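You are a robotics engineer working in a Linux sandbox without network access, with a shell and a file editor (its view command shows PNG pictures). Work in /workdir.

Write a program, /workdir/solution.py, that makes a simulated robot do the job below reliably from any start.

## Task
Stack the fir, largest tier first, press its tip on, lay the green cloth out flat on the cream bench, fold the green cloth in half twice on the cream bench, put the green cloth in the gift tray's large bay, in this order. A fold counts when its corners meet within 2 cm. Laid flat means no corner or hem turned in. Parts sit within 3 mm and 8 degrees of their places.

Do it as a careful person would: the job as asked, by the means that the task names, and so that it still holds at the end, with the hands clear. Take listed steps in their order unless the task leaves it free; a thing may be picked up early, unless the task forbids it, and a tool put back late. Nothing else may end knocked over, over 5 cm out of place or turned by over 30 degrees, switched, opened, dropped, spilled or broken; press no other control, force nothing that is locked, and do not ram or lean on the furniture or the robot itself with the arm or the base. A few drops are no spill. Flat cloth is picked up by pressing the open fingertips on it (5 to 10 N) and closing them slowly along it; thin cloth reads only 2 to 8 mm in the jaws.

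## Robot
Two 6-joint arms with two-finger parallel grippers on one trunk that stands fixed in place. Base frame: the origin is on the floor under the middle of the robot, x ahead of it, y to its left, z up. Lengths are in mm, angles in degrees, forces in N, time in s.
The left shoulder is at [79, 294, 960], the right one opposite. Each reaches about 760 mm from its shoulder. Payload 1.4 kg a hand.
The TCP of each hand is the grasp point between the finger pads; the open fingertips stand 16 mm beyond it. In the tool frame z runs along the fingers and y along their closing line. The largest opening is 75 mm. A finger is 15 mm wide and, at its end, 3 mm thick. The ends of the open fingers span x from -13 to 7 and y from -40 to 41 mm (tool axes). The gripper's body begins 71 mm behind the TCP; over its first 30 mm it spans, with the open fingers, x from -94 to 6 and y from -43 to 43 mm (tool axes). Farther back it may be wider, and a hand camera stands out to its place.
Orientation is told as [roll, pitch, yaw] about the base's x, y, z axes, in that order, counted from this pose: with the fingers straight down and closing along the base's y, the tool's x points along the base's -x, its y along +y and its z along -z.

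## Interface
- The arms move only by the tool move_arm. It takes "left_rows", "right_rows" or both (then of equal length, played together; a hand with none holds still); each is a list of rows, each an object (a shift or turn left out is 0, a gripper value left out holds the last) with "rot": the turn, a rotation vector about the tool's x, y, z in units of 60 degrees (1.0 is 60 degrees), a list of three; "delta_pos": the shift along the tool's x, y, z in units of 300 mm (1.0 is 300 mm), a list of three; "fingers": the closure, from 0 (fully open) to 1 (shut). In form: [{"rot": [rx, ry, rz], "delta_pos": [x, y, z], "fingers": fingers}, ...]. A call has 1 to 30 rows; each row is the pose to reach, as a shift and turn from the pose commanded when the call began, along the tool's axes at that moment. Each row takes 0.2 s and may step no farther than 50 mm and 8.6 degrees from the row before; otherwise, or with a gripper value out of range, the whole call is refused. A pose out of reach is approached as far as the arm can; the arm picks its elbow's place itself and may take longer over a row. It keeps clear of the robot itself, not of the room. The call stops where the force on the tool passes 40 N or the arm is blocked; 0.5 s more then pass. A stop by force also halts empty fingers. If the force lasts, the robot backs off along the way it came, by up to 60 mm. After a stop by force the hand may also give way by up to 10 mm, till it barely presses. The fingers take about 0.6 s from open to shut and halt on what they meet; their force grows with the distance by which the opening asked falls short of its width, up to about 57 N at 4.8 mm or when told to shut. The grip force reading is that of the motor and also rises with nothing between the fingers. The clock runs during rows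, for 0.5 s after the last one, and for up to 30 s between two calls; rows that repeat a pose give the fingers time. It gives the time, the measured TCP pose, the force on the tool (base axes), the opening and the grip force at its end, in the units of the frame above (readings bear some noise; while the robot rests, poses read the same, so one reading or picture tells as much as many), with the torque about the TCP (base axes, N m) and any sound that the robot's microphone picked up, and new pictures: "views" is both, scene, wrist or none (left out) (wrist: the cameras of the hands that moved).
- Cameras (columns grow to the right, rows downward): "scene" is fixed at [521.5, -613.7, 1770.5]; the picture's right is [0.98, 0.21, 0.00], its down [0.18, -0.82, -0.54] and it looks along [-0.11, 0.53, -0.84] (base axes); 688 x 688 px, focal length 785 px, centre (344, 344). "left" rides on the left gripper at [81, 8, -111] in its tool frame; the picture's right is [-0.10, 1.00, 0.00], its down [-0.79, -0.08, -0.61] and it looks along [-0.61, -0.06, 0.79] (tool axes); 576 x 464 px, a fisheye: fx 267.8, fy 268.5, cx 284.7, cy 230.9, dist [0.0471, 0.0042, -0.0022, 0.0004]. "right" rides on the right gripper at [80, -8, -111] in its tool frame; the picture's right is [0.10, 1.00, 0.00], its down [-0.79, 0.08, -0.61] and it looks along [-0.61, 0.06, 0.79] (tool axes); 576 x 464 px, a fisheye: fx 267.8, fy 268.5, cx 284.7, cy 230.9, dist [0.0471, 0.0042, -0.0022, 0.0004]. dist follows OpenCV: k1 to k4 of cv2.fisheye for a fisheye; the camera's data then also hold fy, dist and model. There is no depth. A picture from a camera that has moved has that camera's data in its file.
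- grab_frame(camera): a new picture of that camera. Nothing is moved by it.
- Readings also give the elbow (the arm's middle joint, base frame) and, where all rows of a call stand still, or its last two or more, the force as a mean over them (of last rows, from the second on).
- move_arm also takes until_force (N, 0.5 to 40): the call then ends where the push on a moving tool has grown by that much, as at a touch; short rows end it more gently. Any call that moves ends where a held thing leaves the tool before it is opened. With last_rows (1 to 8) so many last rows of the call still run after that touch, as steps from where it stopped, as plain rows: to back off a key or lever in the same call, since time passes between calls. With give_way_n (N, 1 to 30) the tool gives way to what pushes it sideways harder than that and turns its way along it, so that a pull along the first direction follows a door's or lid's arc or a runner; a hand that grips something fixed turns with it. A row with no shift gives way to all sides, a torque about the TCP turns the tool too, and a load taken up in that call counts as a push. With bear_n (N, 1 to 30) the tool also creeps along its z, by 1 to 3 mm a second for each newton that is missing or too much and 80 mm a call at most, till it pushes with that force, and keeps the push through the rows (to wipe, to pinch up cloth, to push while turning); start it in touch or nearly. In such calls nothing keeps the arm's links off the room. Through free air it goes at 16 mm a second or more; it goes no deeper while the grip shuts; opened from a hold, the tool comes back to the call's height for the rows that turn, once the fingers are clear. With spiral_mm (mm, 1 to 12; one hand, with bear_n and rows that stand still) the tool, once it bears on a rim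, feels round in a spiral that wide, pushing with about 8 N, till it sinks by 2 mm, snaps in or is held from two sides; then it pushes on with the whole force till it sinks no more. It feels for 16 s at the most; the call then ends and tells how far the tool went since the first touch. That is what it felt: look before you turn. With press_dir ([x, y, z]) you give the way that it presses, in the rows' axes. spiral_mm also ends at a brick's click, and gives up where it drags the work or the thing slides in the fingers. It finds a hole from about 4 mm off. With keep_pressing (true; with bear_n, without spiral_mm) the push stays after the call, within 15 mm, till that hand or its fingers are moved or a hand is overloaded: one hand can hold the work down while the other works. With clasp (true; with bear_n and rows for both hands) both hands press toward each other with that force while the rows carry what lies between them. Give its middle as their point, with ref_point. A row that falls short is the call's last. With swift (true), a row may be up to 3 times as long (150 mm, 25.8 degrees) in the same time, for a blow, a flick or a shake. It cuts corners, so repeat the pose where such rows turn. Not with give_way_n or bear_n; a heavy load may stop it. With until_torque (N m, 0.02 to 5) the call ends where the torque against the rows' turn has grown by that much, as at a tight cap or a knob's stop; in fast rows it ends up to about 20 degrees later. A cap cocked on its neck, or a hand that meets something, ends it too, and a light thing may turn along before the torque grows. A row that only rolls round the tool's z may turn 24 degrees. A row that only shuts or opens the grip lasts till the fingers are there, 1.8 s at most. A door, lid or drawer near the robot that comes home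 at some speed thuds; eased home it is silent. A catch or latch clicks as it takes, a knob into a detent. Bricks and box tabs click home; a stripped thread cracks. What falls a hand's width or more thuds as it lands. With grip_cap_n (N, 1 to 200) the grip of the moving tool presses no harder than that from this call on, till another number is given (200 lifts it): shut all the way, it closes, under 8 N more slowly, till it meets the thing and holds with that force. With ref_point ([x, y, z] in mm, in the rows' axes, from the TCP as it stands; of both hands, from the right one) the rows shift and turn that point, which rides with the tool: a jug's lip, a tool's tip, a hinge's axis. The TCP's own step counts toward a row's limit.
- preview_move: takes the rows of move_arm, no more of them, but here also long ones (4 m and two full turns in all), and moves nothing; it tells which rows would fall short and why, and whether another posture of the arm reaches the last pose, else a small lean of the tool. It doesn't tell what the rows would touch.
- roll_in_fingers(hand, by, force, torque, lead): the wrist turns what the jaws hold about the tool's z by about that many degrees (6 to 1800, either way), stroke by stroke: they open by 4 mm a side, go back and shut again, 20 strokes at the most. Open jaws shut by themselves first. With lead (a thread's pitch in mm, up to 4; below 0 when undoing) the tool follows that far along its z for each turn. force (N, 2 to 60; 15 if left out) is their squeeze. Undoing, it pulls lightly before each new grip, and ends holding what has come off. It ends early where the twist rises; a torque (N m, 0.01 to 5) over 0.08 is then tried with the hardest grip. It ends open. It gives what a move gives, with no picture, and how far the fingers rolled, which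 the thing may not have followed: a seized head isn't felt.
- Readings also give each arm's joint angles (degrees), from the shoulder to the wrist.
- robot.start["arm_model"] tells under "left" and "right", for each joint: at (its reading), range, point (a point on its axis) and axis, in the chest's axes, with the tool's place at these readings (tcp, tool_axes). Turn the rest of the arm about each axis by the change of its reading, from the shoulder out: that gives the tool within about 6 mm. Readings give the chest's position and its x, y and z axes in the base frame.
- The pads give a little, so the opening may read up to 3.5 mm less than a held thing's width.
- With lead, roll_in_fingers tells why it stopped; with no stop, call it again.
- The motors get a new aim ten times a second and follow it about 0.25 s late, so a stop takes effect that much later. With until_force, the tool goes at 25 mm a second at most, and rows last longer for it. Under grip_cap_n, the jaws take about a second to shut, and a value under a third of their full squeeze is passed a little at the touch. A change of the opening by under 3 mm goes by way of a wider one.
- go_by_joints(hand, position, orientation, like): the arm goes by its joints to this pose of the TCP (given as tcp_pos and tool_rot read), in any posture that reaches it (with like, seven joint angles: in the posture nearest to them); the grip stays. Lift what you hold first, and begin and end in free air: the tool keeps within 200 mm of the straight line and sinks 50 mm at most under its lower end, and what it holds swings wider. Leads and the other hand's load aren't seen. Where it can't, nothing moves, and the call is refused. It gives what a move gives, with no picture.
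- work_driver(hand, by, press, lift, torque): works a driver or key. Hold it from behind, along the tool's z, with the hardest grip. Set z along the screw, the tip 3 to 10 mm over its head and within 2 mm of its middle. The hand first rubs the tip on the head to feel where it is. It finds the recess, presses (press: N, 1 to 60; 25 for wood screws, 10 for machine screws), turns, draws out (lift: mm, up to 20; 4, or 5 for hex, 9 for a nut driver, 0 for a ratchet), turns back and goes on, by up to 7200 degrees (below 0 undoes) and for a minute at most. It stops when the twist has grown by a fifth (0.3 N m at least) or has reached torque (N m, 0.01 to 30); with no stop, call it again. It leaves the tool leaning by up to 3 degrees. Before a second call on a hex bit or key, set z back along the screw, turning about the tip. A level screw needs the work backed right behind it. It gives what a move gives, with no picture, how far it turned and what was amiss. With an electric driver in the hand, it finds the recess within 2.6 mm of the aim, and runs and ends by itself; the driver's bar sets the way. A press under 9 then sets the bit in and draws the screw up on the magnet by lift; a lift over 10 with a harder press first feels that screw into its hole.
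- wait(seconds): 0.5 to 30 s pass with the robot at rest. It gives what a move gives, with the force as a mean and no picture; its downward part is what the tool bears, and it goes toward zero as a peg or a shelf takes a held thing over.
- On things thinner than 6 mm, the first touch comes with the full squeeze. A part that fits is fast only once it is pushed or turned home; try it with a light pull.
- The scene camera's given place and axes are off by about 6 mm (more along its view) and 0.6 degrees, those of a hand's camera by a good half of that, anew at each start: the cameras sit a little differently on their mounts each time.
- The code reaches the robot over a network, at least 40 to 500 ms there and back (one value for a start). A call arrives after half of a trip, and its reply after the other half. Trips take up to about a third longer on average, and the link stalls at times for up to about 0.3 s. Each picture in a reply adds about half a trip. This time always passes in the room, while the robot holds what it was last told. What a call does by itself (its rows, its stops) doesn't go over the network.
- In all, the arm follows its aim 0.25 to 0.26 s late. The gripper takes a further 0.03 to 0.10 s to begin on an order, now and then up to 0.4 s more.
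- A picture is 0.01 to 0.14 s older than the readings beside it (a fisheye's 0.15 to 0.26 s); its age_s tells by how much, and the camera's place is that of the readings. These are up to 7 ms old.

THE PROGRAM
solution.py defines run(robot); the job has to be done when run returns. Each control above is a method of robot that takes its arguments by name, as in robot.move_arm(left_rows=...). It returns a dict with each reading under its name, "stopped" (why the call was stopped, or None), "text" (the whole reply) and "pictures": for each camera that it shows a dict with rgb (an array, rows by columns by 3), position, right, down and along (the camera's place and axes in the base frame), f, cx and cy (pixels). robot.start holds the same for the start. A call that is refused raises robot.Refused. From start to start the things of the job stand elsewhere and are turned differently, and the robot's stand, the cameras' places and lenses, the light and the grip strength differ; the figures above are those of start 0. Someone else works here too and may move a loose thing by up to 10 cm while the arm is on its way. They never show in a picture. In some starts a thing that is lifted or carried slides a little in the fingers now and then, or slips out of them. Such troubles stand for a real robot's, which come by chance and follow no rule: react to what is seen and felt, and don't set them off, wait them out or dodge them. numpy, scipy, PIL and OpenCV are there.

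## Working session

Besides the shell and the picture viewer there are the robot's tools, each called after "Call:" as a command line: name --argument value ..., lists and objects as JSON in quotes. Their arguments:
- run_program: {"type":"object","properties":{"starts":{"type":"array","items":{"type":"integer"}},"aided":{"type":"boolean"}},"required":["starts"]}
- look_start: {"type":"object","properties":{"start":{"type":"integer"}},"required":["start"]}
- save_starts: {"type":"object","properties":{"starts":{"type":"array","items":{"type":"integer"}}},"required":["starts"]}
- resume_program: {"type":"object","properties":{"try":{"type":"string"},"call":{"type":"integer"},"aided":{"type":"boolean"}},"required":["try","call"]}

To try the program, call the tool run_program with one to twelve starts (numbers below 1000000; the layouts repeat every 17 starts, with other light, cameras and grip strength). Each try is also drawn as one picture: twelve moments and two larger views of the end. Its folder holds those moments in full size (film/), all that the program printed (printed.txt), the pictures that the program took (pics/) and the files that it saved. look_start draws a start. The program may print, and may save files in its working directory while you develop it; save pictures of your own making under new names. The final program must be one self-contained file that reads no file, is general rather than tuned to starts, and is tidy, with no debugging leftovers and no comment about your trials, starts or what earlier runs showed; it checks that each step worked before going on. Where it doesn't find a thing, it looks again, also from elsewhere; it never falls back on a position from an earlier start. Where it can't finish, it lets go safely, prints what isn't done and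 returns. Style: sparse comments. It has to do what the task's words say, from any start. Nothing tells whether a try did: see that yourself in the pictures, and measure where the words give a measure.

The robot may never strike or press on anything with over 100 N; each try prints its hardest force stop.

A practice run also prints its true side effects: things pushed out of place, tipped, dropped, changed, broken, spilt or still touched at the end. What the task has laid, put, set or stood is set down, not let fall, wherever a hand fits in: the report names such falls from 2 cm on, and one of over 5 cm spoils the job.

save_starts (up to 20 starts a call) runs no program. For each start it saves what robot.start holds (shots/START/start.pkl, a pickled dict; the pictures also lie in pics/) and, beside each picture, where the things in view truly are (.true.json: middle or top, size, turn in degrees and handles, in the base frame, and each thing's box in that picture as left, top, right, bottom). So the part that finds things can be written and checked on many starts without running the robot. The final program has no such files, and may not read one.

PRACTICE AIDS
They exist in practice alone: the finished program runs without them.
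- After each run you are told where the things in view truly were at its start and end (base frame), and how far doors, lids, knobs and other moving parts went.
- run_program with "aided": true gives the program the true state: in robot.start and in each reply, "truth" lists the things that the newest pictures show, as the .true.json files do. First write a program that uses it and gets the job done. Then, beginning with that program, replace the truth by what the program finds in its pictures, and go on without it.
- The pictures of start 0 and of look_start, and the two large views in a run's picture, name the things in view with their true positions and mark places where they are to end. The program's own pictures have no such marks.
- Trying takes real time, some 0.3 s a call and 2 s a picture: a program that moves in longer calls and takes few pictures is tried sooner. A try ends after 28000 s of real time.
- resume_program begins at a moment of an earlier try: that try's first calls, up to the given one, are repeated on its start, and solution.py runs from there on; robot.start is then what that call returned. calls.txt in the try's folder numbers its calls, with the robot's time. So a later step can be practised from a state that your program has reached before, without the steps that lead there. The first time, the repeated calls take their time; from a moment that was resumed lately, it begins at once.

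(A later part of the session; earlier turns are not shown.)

```bash
cd /workdir && cat src/d_cell.py
```

```text
# ------------------------------------------------------- moving and looking

class Cell:
    """The robot and what it knows of the bench."""

    def __init__(self, robot):
        self.robot = robot
        self.left, self.right = Hand('left', robot.start), Hand('right', robot.start)
        self.hands = self.left, self.right
        self.camera = View(robot.start['pictures']['scene'])
        self.bench = self.tray = self.post = None
        self.parts = {}
        self.heard = ''

    def other(self, hand):
        return self.right if hand is self.left else self.left

    def drive(self, tracks, **options):
        """Play rows of (position, rotation, gap), given as read. Tells whether they ran to the end."""
        views = options.pop('views', None)
        # A picture is older than its readings, so the arms rest before it.
        count = max(len(track) for track in tracks.values()) + 2 * bool(views)
        for first in range(0, count, 30):
            rows = {}
            for hand, track in tracks.items():
                p0, R0 = hand.aim
                track = (track + track[-1:] * count)[first:min(first + 30, count)]
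                rows[hand.side + '_rows'] = [
                    {'delta_pos': (R0.T @ (p + R @ TCP - p0 - R0 @ TCP) / 300).tolist(),
                     'rot': (turn_of(R0.T @ R) / 60).tolist(),
                     'fingers': float(np.clip(1 - gap / 75, 0, 1))} for p, R, gap in track]
                hand.aim, hand.gap = track[-1][:2], track[-1][2]
            if views and first + 30 >= count:
                options['views'] = views
            self.reply = self.robot.move_arm(**rows, **options)
            self.heard += self.reply.get('heard', '')
            cut = bool(self.reply['stopped']) or 'out of reach' in self.reply['text']
            for hand in self.hands:
                hand.read(self.reply)
                if hand in tracks and cut:
                    hand.aim, hand.adrift = hand.reading, True
            for hand in tracks: trace(self, hand, count, options)  #dev
            if cut:
                return False
        return True

    def follow(self, ways, step=30.0, swing=7.0, rest=0, **options):
        """Move hands together through true poses (position, rotation[, gap]) on straight lines."""
        knots = {}
        for hand, way in ways.items():
            knots[hand] = [(*hand.aim, hand.gap)]
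            for p, R, *gap in way:
                knots[hand].append((*hand.as_read(p, R), gap[0] if gap else knots[hand][-1][2]))
        tracks = {hand: [] for hand in ways}
        for legs in zip(*(zip(k, k[1:]) for k in knots.values())):
            rows = max(max(norm(b[0] - a[0]) / step, norm(turn_of(a[1].T @ b[1])) / swing) for a, b in legs)
            for track, (a, b) in zip(tracks.values(), legs):
                for t in np.linspace(0, 1, max(1, int(np.ceil(rows - 0.1))) + 1)[1:]:
                    track.append((a[0] + t * (b[0] - a[0]), a[1] @ turn(t * turn_of(a[1].T @ b[1])),
                                  a[2] + t * (b[2] - a[2])))
        return self.drive({hand: track + track[-1:] * rest for hand, track in tracks.items()}, **options)

    def glide(self, hand, *pose, **options):
        return self.follow({hand: [pose]}, **options)

    def grip(self, hand, gap, **options):
        return self.drive({hand: [(*hand.aim, gap)] * 2}, **options)

    def clearance(self, hand, p, R, gap, without=None, alone=False):
        """The room that an arm has at a pose, the bench's top aside."""
        links, balls = link_balls(hand.side, p, R), hand_balls(p, R, gap)
        if hand.load:
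            balls = np.vstack([balls, [[*at(p[:2] + hand.load * heading(a), p[2]), 2] for a in range(0, 360, 45)]])
        # The robot guards its own body by the pose that it reads.
        read = np.column_stack([p - hand.bias[:3] + (balls[:, :3] - p) @ turn(hand.bias[3:]), balls[:, 3]])
        gaps = [block_gap(balls, PLATFORM) - 5, block_gap(read, PLATFORM) - 12, ball_gap(balls, links[:8])]
        balls = np.vstack([balls, links[4:]])
        if not alone:
            gaps.append(ball_gap(balls, arm_balls(self.other(hand).side, *self.other(hand).reading, 75)))
        if self.bench is not None:
            gaps.append(BENCH_SIZE[0] / 2 - (local(self.bench, balls)[:, 0] + balls[:, 3]).max())
            gaps.append(tray_gap(balls, self.tray))
        pillars = [(centre, part.radius, BENCH_Z + part.height) for part, centre in self.parts.items()]
        if self.post is not None:
            pillars += [(self.post, *size) for size in FIR_ENVELOPE]
        return min(gaps + [pillar_gap(balls, *pillar) for pillar in pillars if pillar[0] is not without])

    def route(self, hand, p, R, gap):
        """Read poses on a way by the joints, arching as high and wide as it must."""
        start, goal = solve_arm(hand.side, *hand.aim), solve_arm(hand.side, *hand.as_read(p, R))
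        t, rng = np.linspace(0, 1, 61)[:, None], np.random.default_rng(0)
        ramp = np.clip(np.minimum(t, 1 - t) * 4, 0, 1)
        rise = np.array([0, -1, 0, 1, 0, 0])
        detours = [(arch * rise, arch * rise) for arch in (0, 6, 12, 20, 30, 42)]
        detours += list(rng.uniform(5, 35, (70, 2, 1)) * rise + rng.normal(0, [12, 5, 18, 8, 15, 20], (70, 2, 6)))
        best = None
        for rank, (first, last) in enumerate(detours):
            s = np.clip((t - 0.17) / 0.66, 0, 1) if rank else t
            qs = start + s * (goal - start) + ramp * (first + s * (last - first))
            qs[1:-1] = np.clip(qs[1:-1], *(JOINT_RANGE + [-2, 2]).T)
            poses = [pose_arm(hand.side, q)[2] for q in qs]
            room = np.array([min(self.clearance(hand, *pose, max(gap, hand.width)),
                                 (hand_balls(*pose, 75) @ [0, 0, 1, -1]).min() - BENCH_Z - 15) for pose in poses[::2]])
            ends = np.minimum(np.where(t[::2, 0] < 0.5, room[0], room[-1]) - 3, 25)
            lack = min((room - ends - ramp[::2, 0] * (25 - ends)).min(), 0)
            if best is None or lack > best[0] + 1:
                best = lack, poses
            if best[0] >= -1 - 0.05 * rank:
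                break
        if best[0] < -2: say('   route lack', round(best[0], 1))  #dev
        return best[1]

    def travel(self, hand, p, R, gap=None, step=42.0, again=True, **options):
        """Go through free air to a true pose."""
        gap = hand.gap if gap is None else gap
        if hand.adrift:
            self.restate_aim(hand)
        poses = [hand.aim] + self.route(hand, p, R, gap)[1:]
        joints = np.abs(np.diff([solve_arm(hand.side, *pose) for pose in poses], axis=0)).max(1)
        cost = np.cumsum([0] + [max(norm(b[0] - a[0]) / step, norm(turn_of(a[1].T @ b[1])) / 8, q / 10, 1e-6)
                                for a, b, q in zip(poses, poses[1:], joints)])
        track = []
        for mark in np.interp(np.linspace(0, cost[-1], int(cost[-1]) + 2)[1:], cost, np.arange(len(cost))):
            i = min(int(mark), len(poses) - 2)
            (pa, Ra), (pb, Rb), t = poses[i], poses[i + 1], mark - i
            track.append((pa + t * (pb - pa), Ra @ turn(t * turn_of(Ra.T @ Rb)), gap))
        return (self.drive({hand: track + track[-1:]}, **options)
                or again and not hand.load and self.travel(hand, p, R, gap, step / 2, False, **options))

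    def restate_aim(self, hand):
        """Rows count from the last commanded pose, which is known only roughly after a move was cut short."""
        q = np.clip(solve_arm(hand.side, *hand.aim), *JOINT_RANGE.T)
        p, R = pose_arm(hand.side, q)[2]
        try:
            self.reply = self.robot.go_by_joints(
                hand=hand.side, position=(p + R @ TCP).tolist(),
                orientation=Rotation.from_matrix(R @ DOWN).as_euler('xyz', degrees=True).tolist())
        except self.robot.Refused:
            say('   RESTATE refused')  #dev
            return
        hand.read(self.reply)
        hand.adrift = bool(self.reply['stopped'])
        hand.aim = hand.reading if hand.adrift else (p, R)
        say('   RESTATE'); trace(self, hand, 0, {})  #dev

    def hide_robot(self, view, hands):
        """Mark what the platform and these arms cover in a view."""
        view = view.posed(view.t, view.R)
        shape = view.blind.shape
        rays = view.rays(grid([1.5, 1.5], shape, 4)[..., ::-1])
        hidden = screened(view.t, view.t + rays, np.vstack([hand.balls for hand in hands]))
        frame, size, low, high = PLATFORM
        ends = [(at(frame[:2] + k * (size / 2 + 6), z) - view.t) / (rays + 1e-9) for k, z in ((-1, low), (1, high))]
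        hidden |= np.maximum(np.minimum(*ends).max(-1), 0) < np.maximum(*ends).min(-1)
        view.blind = view.blind | (cv2.resize(np.uint8(hidden), shape[::-1], interpolation=cv2.INTER_NEAREST) > 0)
        return view

    def picture(self, camera):
        """The picture that came with the last move, else a new one."""
        picture = self.reply['pictures'].pop(camera, None)
        return picture or self.robot.grab_frame(camera=camera)['pictures'][camera]

    def glance(self, hand):
        """The hand's view, placed by the edges of bench and tray; view.hand is the hand's true pose."""
        view, (p, R) = hand.eye(self.picture(hand.side)), hand.reading
        twist, cov = hand.error(p, R)
        view.blind = self.hide_robot(view.moved(twist, p), [self.other(hand)]).blind
        points, inward = room_edges(self.bench, self.tray, local(self.tray, view.t))
        blind = view.blind | view.gripper | (cv2.dilate(np.uint8(view.green > 0.15), np.ones((7, 7))) > 0)

        def draw(x):
            trial = view.moved(twist + x, p)
            return trial.project(points), trial.normals(points, inward)

        for doubt in (0, 1):
            cov = cov + doubt * np.diag(np.square([10, 10, 10, 1.5, 1.5, 1.5]))
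            x, info, matched = fit_edges(view.grey, blind, draw, cov, 25, noise=1.5)
            shown = (~pick(blind, draw(x)[0])).sum()
            found = matched.sum() >= max(15 + 25 * doubt, (0.55 + 0.2 * doubt) * shown)
            if found:
                break
        say('   glance' + '?' * doubt, hand.side, matched.sum(), '/', shown, 'twist', twist, 'x', x, 'sd', np.sqrt(np.diag(cov))[:3], np.sqrt(np.diag(np.linalg.inv(np.linalg.inv(cov) + info)))[:3])  #dev
        if not found:
            x = np.zeros(6)
        else:
            own = np.linalg.inv(info + 1e-4 * np.eye(6))
            hand.learn(twist + x + own @ np.linalg.solve(cov, x), own, afresh=doubt)
        view = view.moved(twist + x, p)
        view.hand = p + (twist + x)[:3], turn((twist + x)[3:]) @ R
        return view

    def stand_aside(self, hand, points):
        """Take an arm out of the scene camera's view of some points."""
        def hidden(balls):
            return screened(self.camera.t, points, balls).mean()

        outward, here = np.sign(SHOULDER[hand.side][1]), hand.pose[0]
        options = []
        for swing in (-25, 0, 25, 50, 75):
            for radius, z, lean in ((215, 985.0, 8), (300, 985.0, 8), (330, 1150.0, 40)):
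                p = at(SHOULDER[hand.side][:2] + radius * heading(outward * swing), z)
                R = attitude(outward * swing, lean)
                options.append((hidden(arm_balls(hand.side, p, R, 75)) + 1e-6 * norm(p - here) - 1e-5 * min(swing, 0), p, R))
        least, p, R = min(options, key=lambda option: option[0])
        if hidden(hand.balls) > least:
            self.travel(hand, p, R)

    def make_way(self, hand):
        """Draw an arm back over its own side."""
        outward = np.sign(SHOULDER[hand.side][1])
        p = hand.pose[0]
        if outward * p[1] < 270 or p[2] < 950:
            self.travel(hand, at(SHOULDER[hand.side][:2] + 215 * heading(outward * 25), 985.0), attitude(outward * 25, 8))

    def overlook(self, points):
        """The scene camera's view, with the arms clear of some points."""
        for hand in self.hands:
            self.stand_aside(hand, points)
        self.reply = {'pictures': {}}
        view = View(self.picture('scene')).posed(self.camera.t, self.camera.R)
        return self.hide_robot(view, self.hands)

    def bench_points(self):
        return at(place(self.bench, grid(-BENCH_SIZE / 2 + 20, BENCH_SIZE / 2, 45).reshape(-1, 2)), BENCH_Z)

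    def on_bench(self, points, margin=0.0):
        return (np.abs(local(self.bench, points)) < BENCH_SIZE / 2 - margin).all(-1)

    def learn_room(self):
        """Find bench and tray, then let both hands find themselves over them."""
        for far in (800, 500, 650):
            room = find_room(self.overlook(at(grid([200, -500], [far, 500], 50).reshape(-1, 2), BENCH_Z)))
            if room:
                break
        else:
            raise Failed('the bench and the tray were not found')
        self.camera, self.bench, self.tray = room
        say('room', self.bench, self.tray)  #dev

    def warm_up(self, hand):
        """First fixes of a hand's true pose, from high above."""
        outward = np.sign(SHOULDER[hand.side][1])
        for x, y, z, yaw in ((410, 200, 980, 0), (380, 140, 900, -35), (410, 260, 940, 25), (370, 120, 980, -20)):
            if len(hand.fixes) >= 2:
                return
            self.make_way(self.other(hand))
            self.travel(hand, np.array([x, outward * y, z + 30.0 * (outward < 0)]), attitude(outward * yaw, 14), 75, views='wrist')
            self.glance(hand)
        if not hand.fixes:
            raise Failed(f'the {hand.side} camera does not see the bench')

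    def press(self, poses, force):
        """Lower hands onto what lies at their poses and bear on it. Returns the poses that do so."""
        self.follow({hand: [(p + 7 * UP, R)] for hand, (p, R) in poses.items()}, step=14, rest=2)
        free = {hand: 0.6 * hand.force[2] for hand in poses}
        aims = {hand: (p + (p - hand.pose[0]) * [0.6, 0.6, 0], R) for hand, (p, R) in poses.items()}
        for _ in range(6):
            self.follow({hand: [hand.pushing(*aims[hand], force)] for hand in poses}, step=5, rest=2)
            lack = {hand: 0.4 * (aims[hand][0][2] - hand.pose[0][2]) + 0.35 * (force + free[hand] - hand.force[2])
                    for hand in poses}
            if all(abs(depth) < 0.5 + 0.06 * force for depth in lack.values()):
                break
            aims = {hand: (p - lack[hand] * UP, R) for hand, (p, R) in aims.items()}
        return aims
```

```bash
cd /workdir && cat src/e_fir.py
```

```text
# ----------------------------------------------------------------- the fir

class Part:
    """A turned piece, as rings of (radius, height)."""

    def __init__(self, name, *rings):
        self.name, self.radius, self.height = name, rings[0][0], rings[-1][1]
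        circle = heading(np.arange(0, 360, 5))
        self.points = np.vstack([at(radius * circle, z) for radius, z in rings])

    def outline(self, view, base, R=np.eye(3), swell=0.0):
        scale = 1 + swell / self.radius
        pixels = view.project(base + (self.points * [scale, scale, 1]) @ R.T)
        normals = heading(np.arange(0, 360, 10))
        return pixels[(pixels @ normals.T).argmax(0)], normals


TIERS = [Part(name + ' tier', (radius, 0.0), (radius, 6.7), (radius - 9, 17.0)) for name, radius in
         (('largest', 29.0), ('large', 25.7), ('middle', 22.5), ('small', 19.2), ('smallest', 16.0))]
TIP = Part('tip', (13.0, 0.0), (13.0, 10.0), (1.0, 31.0))
FOOT = Part('foot', (42.0, 0.0), (42.0, 14.0))
POST_RADIUS = 4.0
POST_TOP_Z = TRAY_FLOOR_Z + 128
FIRST_SEAT_Z = TRAY_FLOOR_Z + 35
FIR_ENVELOPE = ((30, FIRST_SEAT_Z + 30), (23, FIRST_SEAT_Z + 62), (16, FIRST_SEAT_Z + 118))


def fit_part(view, part, centre, spread=3.0):
    """Where a part stands on the bench, how much wider it looks than it is, and how well it fits."""
    def draw(x):
        return part.outline(view, at(centre + x[:2], BENCH_Z), swell=x[2])

    x, _, matched = fit_edges(view.red, view.blind, draw, np.diag([spread ** 2, spread ** 2, 4.0]), 12, noise=0.5)
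    return centre + x[:2], x[2], matched.mean()


def green_spots(view):
    """Middle and radius of each small round green thing, taken to stand on the bench."""
    spots, green = [], cv2.GaussianBlur(view.green, (0, 0), 1.0)
    # The higher levels part neighbours that touch in the picture; the cloth's squares are too pale for them.
    for level, core in ((0.06, 0.17), (0.14, 0.35), (0.3, 0.37)):
        for contour in cv2.findContours(np.uint8(green > level), cv2.RETR_EXTERNAL, cv2.CHAIN_APPROX_NONE)[0]:
            if len(contour) < 16 or cv2.contourArea(contour) < 30:
                continue
            points = view.cast(contour[:, 0], BENCH_Z + 4)
            away = unit(points.mean(0) - view.t[:2])
            depth, across = points @ away, points @ perp(away)
            radius = np.ptp(across) / 2
            centre = (depth.min() + radius) * away + (across.min() + radius) * perp(away)
            if not 9 < radius < 38 or np.ptp(depth) > 130 or any(norm(centre - spot) < 15 for spot, _ in spots):
                continue
            fits = [(part, *fit_part(view, part, centre)) for part in TIERS + [TIP] if -9.1 < part.radius - radius < 5]
            part, centre, swell, quality = max(fits, key=lambda fit: fit[3] - 0.1 * abs(fit[2]))
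            inside = cv2.fillPoly(np.zeros(green.shape, np.uint8), [contour], 1) > 0
            if quality > 0.6 and np.percentile(green[inside], 85) > core and view.blind[inside].mean() < 0.3:
                spots.append((centre, part.radius + swell + 0.4))
    return spots


def find_foot(view, tray):
    """The middle of the dark red disc in the tray, or None."""
    cells = place(tray, grid(-TRAY_SIZE / 2, TRAY_SIZE / 2, 2.0))
    redness = np.float32(view.sample(view.green, at(cells, TRAY_FLOOR_Z + FOOT.height)))
    redness = np.float32(redness < np.median(redness) - 0.07)
    disc = np.float32(cv2.getStructuringElement(cv2.MORPH_ELLIPSE, (41, 41)))
    cover = cv2.filter2D(redness, -1, disc / disc.sum(), borderType=cv2.BORDER_CONSTANT)
    if cover.max() < 0.3:
        return None
    centre = cells[np.unravel_index(cover.argmax(), cover.shape)]
    x = fit_edges(view.grey, view.blind, lambda x: FOOT.outline(view, at(centre + x, TRAY_FLOOR_Z)), 9 * np.eye(2), 20)[0]
    return centre + x


def find_post_top(view, guess):
    """The middle of the post's pale end in a hand's view, or None."""
    cells = guess + grid([-16, -16], [16, 16], 0.5)
    plan = np.log(np.maximum(view.sample(view.red, at(cells, POST_TOP_Z)), 0) + 30)
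    circle = heading(np.arange(0, 360, 15))
    index = grid([0, 0], plan.shape, 1)[..., None, ::-1]
    drop = pick(plan, index + circle * 2 * (POST_RADIUS - 1.2)) - pick(plan, index + circle * 2 * (POST_RADIUS + 1.2))
    score = np.clip(drop, -0.3, 0.3).mean(-1)
    centre = cells[np.unravel_index(score.argmax(), score.shape)]

    def draw(x):
        rim = at(centre + x[:2] + (POST_RADIUS + x[2]) * circle, POST_TOP_Z)
        return view.project(rim), view.normals(rim, -circle)

    x, _, matched = fit_edges(view.red, view.blind, draw, np.diag([0.5, 0.5, 0.04]), 15, noise=0.5)
    say('   post top', centre + x[:2], 'from', guess, round(score.max(), 2), matched.mean(), round(x[2], 2))  #dev
    return centre + x[:2] if score.max() > 0.15 and matched.mean() > 0.7 else None


class Fir:
    """Stacks the tiers on the post and presses the tip on."""

    # Leaning back, the gripper's body passes beside the post and the camera looks down it.
    THREADING_LEANS = (-21, -17, -25)
    FETCHING_LEANS = (0, 15, 28, 36, 42, 46, 49)
    SIGHT_OFFSET = 1.3  # a held part lies this much nearer to the camera's side than its outline shows

    def __init__(self, cell):
        self.cell = cell
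        self.loose = TIERS + [TIP]

    def build(self):
        cell = self.cell
        self.survey(cell.camera)
        seat = FIRST_SEAT_Z
        for part in TIERS + [TIP]:
            for _ in range(8):
                felt = self.mount(part, seat)
                if felt and self.seen_seated(seat):
                    break
                self.survey()
                if part not in cell.parts and (felt or self.seen_seated(seat)):
                    break
            else:
                raise Failed(f'the {part.name} is not on the fir')
            self.loose.remove(part)
            seat += part.height
        if 'snap' not in cell.heard:
            raise Failed('the tip did not snap onto the post')

    def survey(self, view=None):
        """Find the foot and the loose parts; a hand looks for what the scene camera misses."""
        cell = self.cell
        view = view or cell.overlook(cell.bench_points())
        cell.parts = {}
        self.note_foot(view)
        self.note_parts(view, self.loose)
        cell.warm_up(cell.right)
        for hand, x, y, lean in ((cell.right, 400, -80, 22), (cell.right, 300, -200, 0), (cell.right, 420, -330, 25),
                                 (cell.left, 380, 60, 15), (cell.left, 380, 280, 15)):
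            missing = [part for part in self.loose if part not in cell.parts]
            if not missing and cell.post is not None:
                break
            cell.warm_up(hand)
            cell.make_way(cell.other(hand))
            p = np.array([x, cell.bench[1] + y, 940.0])
            cell.travel(hand, p, attitude(bearing(p - SHOULDER[hand.side]), lean), 75, views='wrist')
            view = cell.glance(hand)
            self.note_foot(view)
            self.note_parts(view, missing)
        say('survey', cell.post, {p.name: c for p, c in cell.parts.items()})  #dev

    def note_foot(self, view):
        if self.cell.post is None:
            self.cell.post = find_foot(view, self.cell.tray)

    def note_parts(self, view, parts, near=None):
        """Tell some parts in a view by their size. Returns those seen."""
        cell = self.cell
        taken = [centre for part, centre in cell.parts.items() if part not in parts]
        spots = [(centre, radius) for centre, radius in green_spots(view)
                 if cell.on_bench(centre, -10) and (near is None or norm(centre - near) < 130)
                 and all(norm(centre - other) > 25 for other in taken) and not self.behind_post(view, centre)]
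        say('   spots', [(np.round(c, 1).tolist(), round(float(r), 1)) for c, r in spots])  #dev
        if not spots:
            return []
        misfit = np.array([[abs(part.radius - radius) / (3 if norm(cell.parts.get(part, 0) - centre) < 15 else 1)
                            for centre, radius in spots] for part in parts])
        seen = {parts[i]: spots[j][0] for i, j in zip(*linear_sum_assignment(np.minimum(misfit, 3) ** 2))
                if misfit[i, j] < (2.5 if near is None else 1.2)}
        cell.parts = {part: centre for part, centre in cell.parts.items()
                      if all(norm(centre - other) > 15 for other in seen.values())} | seen
        return list(seen)

    def behind_post(self, view, centre):
        if self.cell.post is None:
            return False
        stack = np.array([[*self.cell.post, FIRST_SEAT_Z + 17 * k, 8] for k in range(7 - len(self.loose))])
        return screened(view.t, at(centre, BENCH_Z + 8), stack)

    @staticmethod
    def hold_pose(centre, z, R):
        """The pose at which the fingertips' lowest corner is level with a part's base, on its diameter."""
        return at(centre, z) - lowest_corner(R) * [0.3, 0.3, 1], R

    def best_attitude(self, hand, part, centre, leans, heights, prefer=None):
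        """The merit and rotation of the roomiest way to hold a part at some heights over a place."""
        cell, best = self.cell, (-np.inf, None)
        radial = bearing(centre - SHOULDER[hand.side][:2])
        for rank, lean in enumerate(leans):
            for twist in range(-110, 111, 10):
                R = attitude(radial + twist, lean)
                poses = [self.hold_pose(centre, z, R) for z in heights]
                spare = min(slack(hand.side, *pose) for pose in poses)
                if spare < -8:
                    continue
                room = min(cell.clearance(hand, *pose, self.opening(part), centre, alone=True) for pose in poses)
                merit = min(room, 16) + 0.4 * min(spare, 12) - 1.5 * rank - 0.03 * abs(twist - (prefer or 0))
                if room > 3 and merit > best[0] and all(hand.reaches(*pose) for pose in poses):
                    best = merit, R
        return best

    @staticmethod
    def opening(part):
        return min(75.0, 2 * part.radius + 20)

    def mount(self, part, seat):
        cell, hand = self.cell, self.cell.right
        if part not in cell.parts or cell.post is None:
            return False
        heights = (BENCH_Z, BENCH_Z + 45, BENCH_Z + 80)
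        R = self.best_attitude(hand, part, cell.parts[part], self.THREADING_LEANS, heights, 50)[1]
        if R is None:
            if not self.fetch(part):
                return False
            R = self.best_attitude(hand, part, cell.parts[part], self.THREADING_LEANS, heights, 50)[1]
        held = R is not None and self.pick_up(hand, part, R)
        return held and self.thread(hand, part, held, seat)

    def fetch(self, part):
        """Bring a part that lies awkwardly to a free place where the right hand can take it."""
        cell = self.cell
        heights = (BENCH_Z, BENCH_Z + 45)
        ways = [(*self.best_attitude(hand, part, cell.parts[part], self.FETCHING_LEANS + self.THREADING_LEANS, heights), hand)
                for hand in cell.hands]
        _, R, hand = max(ways, key=lambda way: way[0] + 3 * (way[2] is cell.right))
        if R is None:
            raise Failed(f'the {part.name} is out of reach')
        cell.warm_up(hand)
        spot, there = self.free_place(hand, part, np.degrees(np.arcsin(-R[2, 0])), cell.parts[part])
        say('fetch', part.name, hand.side, spot)  #dev
        return self.pick_up(hand, part, R) and self.put_down(hand, part, spot, there)

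    def free_place(self, hand, part, lean, near):
        """A roomy place beside the tray, and the rotation with which the hand sets a part there."""
        cell, heights = self.cell, (BENCH_Z, BENCH_Z + 45)
        others = [centre for other, centre in cell.parts.items() if other is not part]
        places = []
        for spot in place(cell.tray, grid([-100, TRAY_SIZE[1] / 2 + 45], [260, TRAY_SIZE[1] / 2 + 200], 20).reshape(-1, 2)):
            room = min([norm(spot - centre) for centre in others] + [110])
            if room > 66 and norm(spot - SHOULDER['right'][:2]) < 545:
                places.append((room - 0.1 * norm(spot - near), spot))
        for _, spot in sorted(places, key=lambda entry: -entry[0]):
            R = self.best_attitude(hand, part, spot, [lean], heights)[1]
            if R is not None and self.best_attitude(cell.right, part, spot, self.THREADING_LEANS[:1], heights, 50)[0] > 16:
                return spot, R
        raise Failed(f'there is no free place for the {part.name}')

    def holds(self, hand, part):
        return -5 < hand.width - 2 * part.radius < 2

    def put_down(self, hand, part, spot, R):
        cell = self.cell
        cell.travel(hand, *self.hold_pose(spot, BENCH_Z + 42, R), step=30)
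        kept = self.holds(hand, part)
        if kept:
            cell.press({hand: self.hold_pose(spot, BENCH_Z, R)}, 2.0)
            cell.grip(hand, self.opening(part))
            cell.glide(hand, *self.hold_pose(spot, BENCH_Z + 45, R), step=20)
            cell.parts[part] = spot
        hand.load = 0.0
        return kept

    def pick_up(self, hand, part, R):
        """Take a part by its rim. Returns its base and axes in the hand's frame, or None."""
        cell = self.cell
        cell.make_way(cell.other(hand))
        planned = cell.parts[part]
        say('pick', part.name, hand.side, planned, Rotation.from_matrix(R @ DOWN).as_euler('xyz', degrees=True))  #dev
        cell.travel(hand, *self.hold_pose(planned, BENCH_Z + 45 + max(0, -70 * R[2, 0]), R), 75, views='wrist')
        if part not in self.note_parts(cell.glance(hand), self.loose, planned) or norm(cell.parts[part] - planned) > 12:
            return None
        centre = cell.parts[part]
        if cell.clearance(hand, *self.hold_pose(centre, BENCH_Z, R), self.opening(part), centre) < 0:
            return None
        del cell.parts[part]
        cell.glide(hand, *self.hold_pose(centre, BENCH_Z + 36, R), self.opening(part))
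        cell.press({hand: self.hold_pose(centre, BENCH_Z, R)}, 2.0)
        cell.drive({hand: [(*hand.aim, gap) for gap in (2 * part.radius + 3, 0, 0)]})
        p, grasp = hand.pose
        if self.holds(hand, part):
            cell.glide(hand, *self.hold_pose(centre, BENCH_Z + 45, R), step=15)
        if not self.holds(hand, part):
            cell.grip(hand, self.opening(part))
            cell.glide(hand, *self.hold_pose(centre, BENCH_Z + 45, R), step=20)
            return None
        hand.load = part.radius
        return (at(centre, BENCH_Z) - at(p, self.hold_pose(centre, BENCH_Z, R)[0][2])) @ grasp * [1, 0, 1], grasp.T

    def see_held(self, view, part, held):
        """The held part's base in the hand's frame as the hand's view shows it, or None."""
        (p, R), (base, axes) = view.hand, held

        def draw(x):
            return part.outline(view, p + R @ base + at(x, 0.0), R @ axes, x[2])

        x, _, matched = fit_edges(view.red, view.blind, draw, np.diag([6.0, 6.0, 0.3]), 12, noise=0.5)
        say('   held', base, x, round(matched.mean(), 2))  #dev
        return base + at(x[:2] + self.SIGHT_OFFSET * unit(R[:2, 0]), 0.0) @ R if matched.mean() > 0.5 else None

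    def sight(self, hand, part, held, R):
        """Look at the post's end and the held part in one picture. Returns the part's base, or None."""
        cell = self.cell
        for aside in (48, 60, 40):
            spot = cell.post - aside * unit(R[:2, 0])
            cell.travel(hand, at(spot, POST_TOP_Z + 14) - R @ held[0], R, step=30, views='wrist')
            if not self.holds(hand, part):
                return None
            view = cell.glance(hand)
            base, top = self.see_held(view, part, held), find_post_top(view, cell.post)
            stash(cell, 'sight', view, post=cell.post, top=top, held=held, base=base, part=part.name)  #dev
            if top is None:
                foot = find_foot(view, cell.tray)
                cell.post = cell.post if foot is None else foot
            else:
                cell.post = top
                if base is not None:
                    return base
        return None

    def thread(self, hand, part, held, seat):
        """Slide a held part down the post and let go of it on its seat."""
        cell = self.cell
        lean = np.degrees(np.arcsin(-held[1][0, 2]))
        R = self.best_attitude(hand, part, cell.post, [lean], (seat, POST_TOP_Z + 15), 50)[1]
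        if R is None:
            raise Failed('the post is out of reach')
        R = turn(np.degrees(np.cross(R @ held[1][:, 2], UP))) @ R

        def over(z):
            return at(cell.post, z) - R @ base, R

        def height():
            p, now = hand.pose
            return (p + now @ base)[2]

        for attempt in range(5):
            base = self.sight(hand, part, held, R)
            if base is None:
                break
            cell.follow({hand: [over(POST_TOP_Z + 12), over(POST_TOP_Z + 6)]}, step=14, rest=2, views='wrist')
            cell.glance(hand)
            nudge = 1.5 * heading(120 * attempt) * (attempt > 1)
            for _ in range(5):
                off = cell.post + nudge - (hand.pose[0] + hand.pose[1] @ base)[:2]
                say('   off', off)  #dev
                if norm(off) < 0.6:
                    break
                cell.drive({hand: [(hand.aim[0] + at(0.8 * off, 0.0), hand.aim[1], 0)]})
            drop = height() - POST_TOP_Z + 6
            cell.drive({hand: [(hand.aim[0] - k * drop * UP, hand.aim[1], 0) for k in (0.25, 0.5, 0.75, 1, 1, 1)]})
            if self.press_home(hand, over(seat), height) if part is TIP else self.slide_down(hand, part, over, height, seat):
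                cell.glide(hand, *over(height()))
                cell.grip(hand, self.opening(part))
                hand.load = 0.0
                cell.glide(hand, *over(POST_TOP_Z + 35), step=25)
                return True
            cell.glide(hand, *over(POST_TOP_Z + 14), step=10)
        if self.holds(hand, part):
            self.put_down(hand, part, *self.free_place(hand, part, lean, cell.post))
        hand.load = 0.0
        return False

    def slide_down(self, hand, part, over, height, seat):
        for z in (POST_TOP_Z - 12, seat - 1.5, seat - 6):
            self.cell.glide(hand, *over(z), step=10, rest=2)
            if not self.holds(hand, part) or height() > POST_TOP_Z - 7:
                return False
            if height() < seat + 4:
                break
        return height() < seat + 8

    def press_home(self, hand, pose, height):
        """Push the tip down till it snaps. Once it is low on the post it is never lifted, as the fir would come along."""
        cell = self.cell
        for force in (5, 10, 15, 20):
            cell.glide(hand, *hand.pushing(*pose, force), step=3, rest=2)
            if force >= 15 if 'snap' in cell.heard else force >= 10 and height() > POST_TOP_Z - 4.5:
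                break
        return 'snap' in cell.heard or height() < POST_TOP_Z - 8

    def seen_seated(self, seat):
        """Whether the scene camera sees the post covered just over a seat."""
        cell = self.cell
        across = perp(unit(cell.post - cell.camera.t[:2]))
        points = at(along(cell.post - 6 * across, cell.post + 6 * across, 1), seat + 3)
        view = cell.overlook(points)
        say('   seated', view.sample(view.green, points).min())  #dev
        return view.sample(view.green, points).min() > 0.06
```

```bash
cd /workdir && cat src/f_shape.py src/g_strokes.py
```

```text
# ------------------------------------------------------- the cloth's shape

CLOTH_SIZE = np.array([372.0, 298.0])
HELD_WIDTH = 0.6


def find_outline(view, bench, z=BENCH_Z + 1):
    """The largest green patch on the bench as counter-clockwise points 2 mm apart, or None."""
    low = -BENCH_SIZE / 2 - 10
    cells = at(place(bench, grid(low, -low, 1.0)), z)
    green = cv2.GaussianBlur(view.sample(view.green, cells), (0, 0), 1.0)
    if (green > 0.07).sum() < 8000:
        return None
    mask = np.uint8(green > 0.4 * np.median(green[green > 0.07]))
    mask = cv2.morphologyEx(cv2.morphologyEx(mask, cv2.MORPH_OPEN, np.ones((3, 3))), cv2.MORPH_CLOSE, np.ones((9, 9)))
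    contour = max(cv2.findContours(mask, cv2.RETR_EXTERNAL, cv2.CHAIN_APPROX_NONE)[0], key=cv2.contourArea)
    points = gaussian_filter1d(contour[:, 0, ::-1] + low, 1.5, axis=0, mode='wrap')
    length = np.cumsum(norm(points - np.roll(points, 1, 0)))
    points = np.column_stack([np.interp(np.arange(length[0], length[-1], 2), length, c) for c in points.T])
    return place(bench, points) if area(points) > 8000 else None


def area(polygon):
    return cv2.contourArea(np.float32(polygon))


def centroid(polygon):
    moments = cv2.moments(np.float32(polygon))
    return np.array([moments['m10'], moments['m01']]) / moments['m00']


def depth_in(polygon, point):
    return cv2.pointPolygonTest(np.float32(polygon), tuple(map(float, point)), True)


def outward_normals(outline):
    return -perp(unit(np.roll(outline, -4, 0) - np.roll(outline, 4, 0)))


def fit_sheet(outline, shown, size, expected=None):
    """Corners of the sheet of this size whose hems run along most of the outline; the first side is size[0] long."""
    normals, middle = outward_normals(outline) * shown[:, None], centroid(outline)
    angles, offsets = np.arange(0, 360, 2), np.arange(-120, 121, 2.0)
    facing = heading(angles) @ normals.T > np.cos(np.radians(17))
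    reach = heading(angles) @ (outline - middle).T
    shift = heading(angles[:90]) @ (np.zeros(2) if expected is None else expected[:2] - middle)
    bands = []
    for width in size:
        votes = np.array([np.exp(-((r[f, None] - width / 2 - offsets) / 9) ** 2).sum(0) for r, f in zip(reach, facing)])
        votes = np.sqrt(votes[:90] + 10) + np.sqrt(votes[90:, ::-1] + 10)
        votes -= np.minimum(np.abs(offsets - shift[:, None]) * (0.01 if expected is None else 0.08), 3.5)
        bands.append((votes.max(1), offsets[votes.argmax(1)]))
    skew = wrap(angles[:90, None] - angles[:90] - 90, 180)
    merit = bands[0][0][:, None] + bands[1][0] - (skew / 5) ** 2
    if expected is not None:
        merit -= 3 * (np.abs(wrap(angles[:90, None] - expected[2], 180)) > 45)
    i, j = np.unravel_index(merit.argmax(), merit.shape)
    sign = np.sign(perp(heading(angles[i])) @ heading(angles[j]))
    axes = np.array([heading(angles[i]), sign * heading(angles[j])])
    corners = middle + np.linalg.solve(axes, (box(size) + [bands[0][1][i], sign * bands[1][1][j]]).T).T
    return np.array([hem_crossing(outline, normals, *np.roll(corners, 1 - k, 0)[:3]) for k in range(4)])


def hem_crossing(outline, normals, before, corner, after):
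    """Where the two hems would meet, judged from their stretches nearest to the corner."""
    rows, values = [], []
    for end, side in ((before, 1), (after, -1)):
        u = unit(end - corner)
        n = side * perp(u)
        s, d = (outline - corner) @ u, (outline - corner) @ n
        usable = (normals @ n > 0.94) & (np.abs(d) < 20) & (s > 0) & (s < norm(end - corner))
        A, line = np.column_stack([np.ones(len(s)), s / 100]), np.zeros(2)
        for spread in (15, 8, 5, 4):
            weights = usable * np.exp(-s / 60) / (1 + ((d - A @ line) / spread) ** 4)
            line = np.linalg.solve(A.T @ (A * weights[:, None]) + np.diag([0.01, 0.3]), A.T @ (weights * d))
        rows.append(n - u * line[1] / 100)
        values.append(line[0])
    return corner + np.linalg.solve(rows, values)


class Flap:
    """A corner that is missing from the outline, taken to be turned in over a straight crease."""

    def __init__(self, sheet, k):
        self.corner = sheet.corners[k]
        self.inward = unit(unit(sheet.corners[k - 1] - self.corner) + unit(sheet.corners[k - 3] - self.corner))
        normals = heading(bearing(-self.inward) + np.arange(-45, 46, 3))
        depths = self.corner @ normals.T - (sheet.inner @ normals.T).max(0)
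        self.depth, self.normal = depths.max(), normals[depths.argmax()]


class Sheet:
    """The cloth as it lies: its outline, and the corners that it would have if it lay flat."""

    def __init__(self, outline, shown, size, expected=None):
        self.outline, self.shown, self.size = outline, shown, size
        self.corners = fit_sheet(outline, shown, size, expected)
        c = self.corners
        self.frame = np.array([*c.mean(0), bearing(c[1] + c[2] - c[0] - c[3])])
        self.measured = norm(c - np.roll(c, -1, 0)).reshape(2, 2).mean(0)
        self.inner = np.array([p for p in outline if depth_in(c, p) > -12] + [self.frame[:2]])
        self.flaps = sorted((Flap(self, k) for k in range(4)), key=lambda flap: -flap.depth)

    def facing(self, yaw):
        """The frame and the size, turned by quarter turns to point nearest to a yaw, and the corners in that order."""
        turns = int(round(wrap(yaw - self.frame[2]) / 90))
        frame = np.array([*self.frame[:2], yaw + wrap(self.frame[2] - yaw, 90)])
        return frame, np.roll(self.size, turns), np.roll(self.corners, -turns, 0)

    def spots(self, margin, step):
        """Points on the cloth, at least so far from its outline."""
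        points = grid(self.outline.min(0), self.outline.max(0), step).reshape(-1, 2)
        return points[[depth_in(self.outline[::3], point) > margin for point in points]]

    def shows_in(self, view):
        """Whether a hand's view has the outline where it was."""
        normals = outward_normals(self.outline)
        inside, outside = (at(self.outline + k * normals, BENCH_Z + 2) for k in (-9, 9))
        blind = view.blind | view.gripper
        shown = self.shown & ~view.sample(blind, inside) & ~view.sample(blind, outside) & (norm(self.outline - view.t[:2]) < 240)
        right = (view.sample(view.green, inside) > 0.04) & (view.sample(view.green, outside) < 0.06)
        say('   shows', shown.sum(), round(right[shown].mean(), 2))  #dev
        return (right & shown).sum() >= 0.3 * shown.sum()


# ------------------------------------------------------ hands on the cloth

def touch_pose(xy, height, R):
    """The pose whose fingertips are at a height over a point of the bench."""
    corner = lowest_corner(R) * (abs(R[2, 0]) > 0.05)
    return at(xy, BENCH_Z + height) - corner * [0.6, 0.6, 1], R


def pinch_stances(twists):
    return [(attitude(yaw + twist, lean), 0.1 * abs(lean) + 0.15 * abs(twist))
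            for yaw in (90, 270) for twist in twists for lean in range(-30, 41, 5)]


# A stance is a rotation, counted from a station's bearing, and its cost.
SHUT_STANCES = [(attitude(yaw, lean) @ turn([0, 0, spin]), 0.1 * lean) for yaw in range(0, 360, 20)
                for lean in (10, 20, 30, 40) for spin in (0, 90, 180, 270)]
PINCH_STANCES = pinch_stances([0])
LOOSE_STANCES = pinch_stances([-30, -15, 0, 15, 30])
TILTS = at(grid([-84, -84], [85, 85], 4).reshape(-1, 2), 0.0)


class Stroke:
    """One hand's part in a move: stations (x, y, height, bearing) and the stances that would do at them."""

    def __init__(self, stations, gap, stances):
        self.stations, self.gap, self.stances = np.array(stations, float), gap, stances
        self.hand = self.stance = None

    def moved(self, old, new):
        stroke = copy.copy(self)
        stroke.stations = np.column_stack([place(new, local(old, self.stations)), self.stations[:, 2:] + [0, new[2] - old[2]]])
        return stroke

    def then(self, other):
        return Stroke(np.vstack([self.stations, other.stations]), self.gap, self.stances)

    def pose(self, k, rise=0.0):
        x, y, height, angle = self.stations[k]
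        return touch_pose([x, y], height + rise, turn([0, 0, angle]) @ self.stance)

    def merits(self, hand):
        turns, costs = map(np.array, zip(*self.stances))
        spare = np.full(len(turns), 15.0)
        for x, y, height, angle in np.vstack([self.stations, self.stations + [0, 0, 45, 0]]):
            spare = np.minimum(spare, slack(hand.side, at([x, y], BENCH_Z + height), turn([0, 0, angle]) @ turns))
            if spare.max() < 4:
                break
        return np.where(spare >= 4, 0.5 * spare - costs, -np.inf)

    def choices(self, cell, hand):
        """The best ways for a hand to do it, as (merit, stroke, the arm's spheres at each station)."""
        merits, found = self.merits(hand), []
        for i in np.argsort(-merits)[:min(70, np.isfinite(merits).sum())]:
            stroke = copy.copy(self)
            stroke.hand, stroke.stance = hand, self.stances[i][0]
            poses = [stroke.pose(k) for k in range(len(self.stations))]
            room = min(cell.clearance(hand, *pose, self.gap, alone=True) for pose in poses)
            if room > 10:
                found.append((merits[i] + 0.2 * min(room, 25), stroke, [arm_balls(hand.side, *pose, self.gap) for pose in poses]))
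        return found

    def in_reach(self):
        return all(self.hand.reaches(*self.pose(k, rise)) for k in range(len(self.stations)) for rise in (0, 40))


def cast_strokes(cell, strokes, count=1):
    """The best few ways to give one or two strokes to the hands, as (merit, strokes with hand and stance)."""
    options, best = [], []
    for hands in (cell.hands, cell.hands[::-1]):
        if all(np.isfinite(stroke.merits(hand)).any() for stroke, hand in zip(strokes, hands)):
            options += itertools.product(*(stroke.choices(cell, hand) for stroke, hand in zip(strokes, hands)))
    for option in sorted(options, key=lambda option: -sum(choice[0] for choice in option)):
        merits, cast, balls = zip(*option)
        if len(best) == count and sum(merits) <= best[-1][0]:
            break
        room = min(ball_gap(*pair) for pair in zip(*balls)) if len(cast) > 1 else 30
        if room > 14 and all(stroke.in_reach() for stroke in cast):
            best = sorted(best + [(sum(merits) - 0.3 * max(30 - room, 0), cast)], key=lambda entry: -entry[0])[:count]
    return best


def tilted_way(hand, poses):
    """The poses, each tilted as far as the arm needs to reach it."""
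    turns = Rotation.from_rotvec(TILTS, degrees=True).as_matrix()
    spare = np.array([slack(hand.side, p, turns @ R) for p, R in (hand.as_read(*pose) for pose in poses)])
    wanted = np.minimum(np.arange(len(poses)) + 1, 4.5)
    tilts = np.zeros((len(poses), 3))
    for _ in range(3):
        tilts[1:-1] = gaussian_filter1d(tilts, 0.8, axis=0, mode='nearest')[1:-1]
        tilts = TILTS[(np.minimum(spare, wanted[:, None]) - 0.05 * cdist(tilts, TILTS)).argmax(1)]
    return [(p, turn(tilt) @ R) for (p, R), tilt in zip(poses, tilts)]


def ways_margin(cell, ways):
    """The least room or joint slack on ways that the hands go together."""
    margins = []
    for poses in zip(*ways.values()):
        for hand, pose in zip(ways, poses):
            margins += [slack(hand.side, *hand.as_read(*pose)), cell.clearance(hand, *pose, 20, alone=True) - 8]
        if len(ways) > 1:
            margins.append(ball_gap(*(arm_balls(hand.side, *pose, 20) for hand, pose in zip(ways, poses))) - 12)
    say('   margins', np.reshape(margins, (-1, 3 * len(ways) - 1)).min(0), np.reshape(margins, (-1, 3 * len(ways) - 1)).argmin(0))  #dev
    return min(margins)


def stages(*frames):
    """Planar frames some 30 mm apart, through the given ones."""
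    legs = [np.linspace(a, b, int(norm((b - a) * [1, 1, 3]) / 30) + 2)[1:] for a, b in zip(frames, frames[1:])]
    return np.vstack([frames[0], *legs])


def carried(spots, frames):
    """The tracks of some spots that ride with the frames."""
    return np.stack([place(frame, local(frames[0], spots)) for frame in frames], -2)


def strain(mass, tracks):
    """How far cloth that moves on some tracks would be ahead of the fingers or beside them, and so apt to bunch."""
    line = np.linspace(tracks[0], tracks[-1], 7)[:, None, :-1]
    steps = np.diff(mass, axis=1)
    front, aside = dot(mass[:, :-1] - line, unit(steps)), dot(mass[:, :-1] - line, perp(unit(steps)))
    return np.sqrt(np.average((np.maximum(front, -0.1 * front) + 0.6 * np.abs(aside)).min(0) ** 2, weights=norm(steps) + 1e-9))


def bite(yaw, slope, slant, spin=-90):
    """Jaws above and below a hem. They point along the yaw, downward by a slope and along the hem by a slant."""
    return attitude(yaw, 90 - slope) @ turn([0, 0, spin]) @ turn([0, -slant, 0])


def finger_choices(cell, hand, track, swings, apart):
    """Ways for a shut hand's tip along a track, leaning to the side that apart names, as (merit, poses, spheres)."""
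    tilts = TILTS[(norm(TILTS) < 56) & (TILTS % 8 == 0).all(1)]
    turns, found = Rotation.from_rotvec(tilts, degrees=True).as_matrix(), []
    for yaw in range(-150, 181, 30):
        upright = [attitude(yaw + swing, 0) for swing in np.broadcast_to(swings, len(track))]
        spare = np.array([np.minimum(*(slack(hand.side, at(xy, BENCH_Z + z), turns @ R) for z in (0, 40)))
                          for xy, R in zip(track, upright)])
        for splay in (0, 16, 32) if apart.any() else (0,):
            lean = wish = splay * np.cross(UP, at(apart, 0.0))
            for _ in range(2):
                best = (np.minimum(spare, 9) - 0.1 * cdist(lean, tilts)).argmax(1)
                lean = gaussian_filter1d(tilts[best], 0.8, axis=0, mode='nearest')
            if spare[np.arange(len(track)), best].min() < 5:
                continue
            poses = [touch_pose(xy, 1.0, turn(tilt) @ R) for xy, tilt, R in zip(track, lean, upright)]
            room = min(cell.clearance(hand, *pose, 0, alone=True) for pose in poses)
            if room > 10:
                merit = 0.3 * min(room, 25) - 0.1 * norm(lean).max() - 0.1 * norm(lean - wish).max() - 0.005 * abs(yaw)
                found.append((merit, poses, [arm_balls(hand.side, *pose, 0) for pose in poses]))
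    return found


def finger_ways(cell, tracks, swings=0.0):
    """Give one or two tracks on the bench to the shut hands. Returns their poses, or None."""
    options = []
    for hands in (cell.hands, cell.hands[::-1]):
        if (any(norm(track - SHOULDER[hand.side][:2]).max() > 650 for hand, track in zip(hands, tracks))
                or ((tracks[0] - tracks[-1])[:, 1] * np.sign(SHOULDER[hands[0].side][1])).min() < -10):
            continue
        choices = [finger_choices(cell, hand, track, swings, unit(track - other)) for hand, track, other in zip(hands, tracks, tracks[::-1])]
        for option in itertools.product(*choices):
            merits, ways, balls = zip(*option)
            room = min(ball_gap(*pair) for pair in zip(*balls)) if len(ways) > 1 else 50
            if room > 25:
                options.append((sum(merits) + 0.2 * min(room, 50), dict(zip(hands, ways))))
    for _, ways in sorted(options, key=lambda option: -option[0]):
        if all(slack(hand.side, *hand.as_read(*pose)) > 2 for hand, way in ways.items() for pose in way):
            return ways
    return None


class Lift:
    """The hands pinch the cloth, hoist it till it hangs free, and lay it down trailing behind them.

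    Its frames lie midway between the pinches and point along the trailing cloth. At the end the
    fingers lean back by tilt, open to release and draw out from the cloth by draw.
    """

    def __init__(self, grips, trail, goals, hang, tilt=0.0, release=40.0, draw=0.0, floor=0.0, over=40.0, level=True, low=8.0, taut=0.0):
        self.grips, self.goals, self.hang = grips, goals, hang
        self.frame = np.array([*np.mean([grip.stations[0, :2] for grip in grips], 0), trail])
        self.tilt, self.release, self.draw, self.floor, self.over, self.level = tilt, release, draw, floor, over, level
        self.low, self.taut = low, taut
        self.cast = self.goal = self.legs = None

    def plan(self, cell):
        """Choose a goal, hands and stances. Tells whether there are any that do."""
        for goal in self.goals:
            strokes = [grip.then(grip.moved(self.frame, goal)) if self.level else grip for grip in self.grips]
            for _, cast in cast_strokes(cell, strokes, 8):
                ways, ends = self.ways(cast, goal)
                if ways_margin(cell, ways) > 0:
                    self.cast, self.goal = cast, goal
                    self.legs = [{hand: way[a:b] for hand, way in ways.items()} for a, b in zip(ends, ends[1:])]
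                    say('plan', self.frame, goal, [(s.hand.side, Rotation.from_matrix(s.pose(0)[1] @ DOWN).as_euler('xyz', degrees=True), Rotation.from_matrix(ways[s.hand][ends[2] - 1][1] @ DOWN).as_euler('xyz', degrees=True)) for s in cast])  #dev
                    return True
        return False

    def ways(self, cast, goal):
        """The hands' poses, and where the hoisting, the laying and the leaving begin and end among them."""
        start, end, back = at(self.frame, 0.0), at(goal, self.floor), at(heading(goal[2]), 0.0)
        high = (self.hang + self.over) * UP
        top = end + (self.hang + 35) * back + high
        knots = [start, at(start + 0.35 * (top - start), 0.0) + high, top, end + (self.hang - 30) * back + (self.hang - 25) * UP,
                 end + self.low * UP, end - self.draw * back + 24 * UP, end - self.draw * back + 50 * UP]
        legs = [[start]] + [np.linspace(a, b, int(norm(b - a) / 30) + 2)[1:] for a, b in zip(knots, knots[1:])]
        ends = np.cumsum([len(leg) for leg in legs])[[0, 2, 4, 6]]
        swing, ways = wrap(goal[2] - self.frame[2]), {}
        for stroke in cast:
            (p, R), poses = stroke.pose(0), []
            for k, middle in enumerate(np.vstack(legs), 1):
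                about = turn(np.interp(k, [3, ends[1]], [0, swing]) * UP)
                tilt = turn(np.interp(k, ends[1:3], [0, self.tilt]) * np.cross(back, UP))
                poses.append((middle + about @ (p - start + np.interp(k, [2, 5], [0, self.taut / 2]) * at(unit(stroke.stations[0, :2] - start[:2]), 0.0)), tilt @ about @ R))
            ways[stroke.hand] = tilted_way(stroke.hand, poses)
        return ways, ends
```

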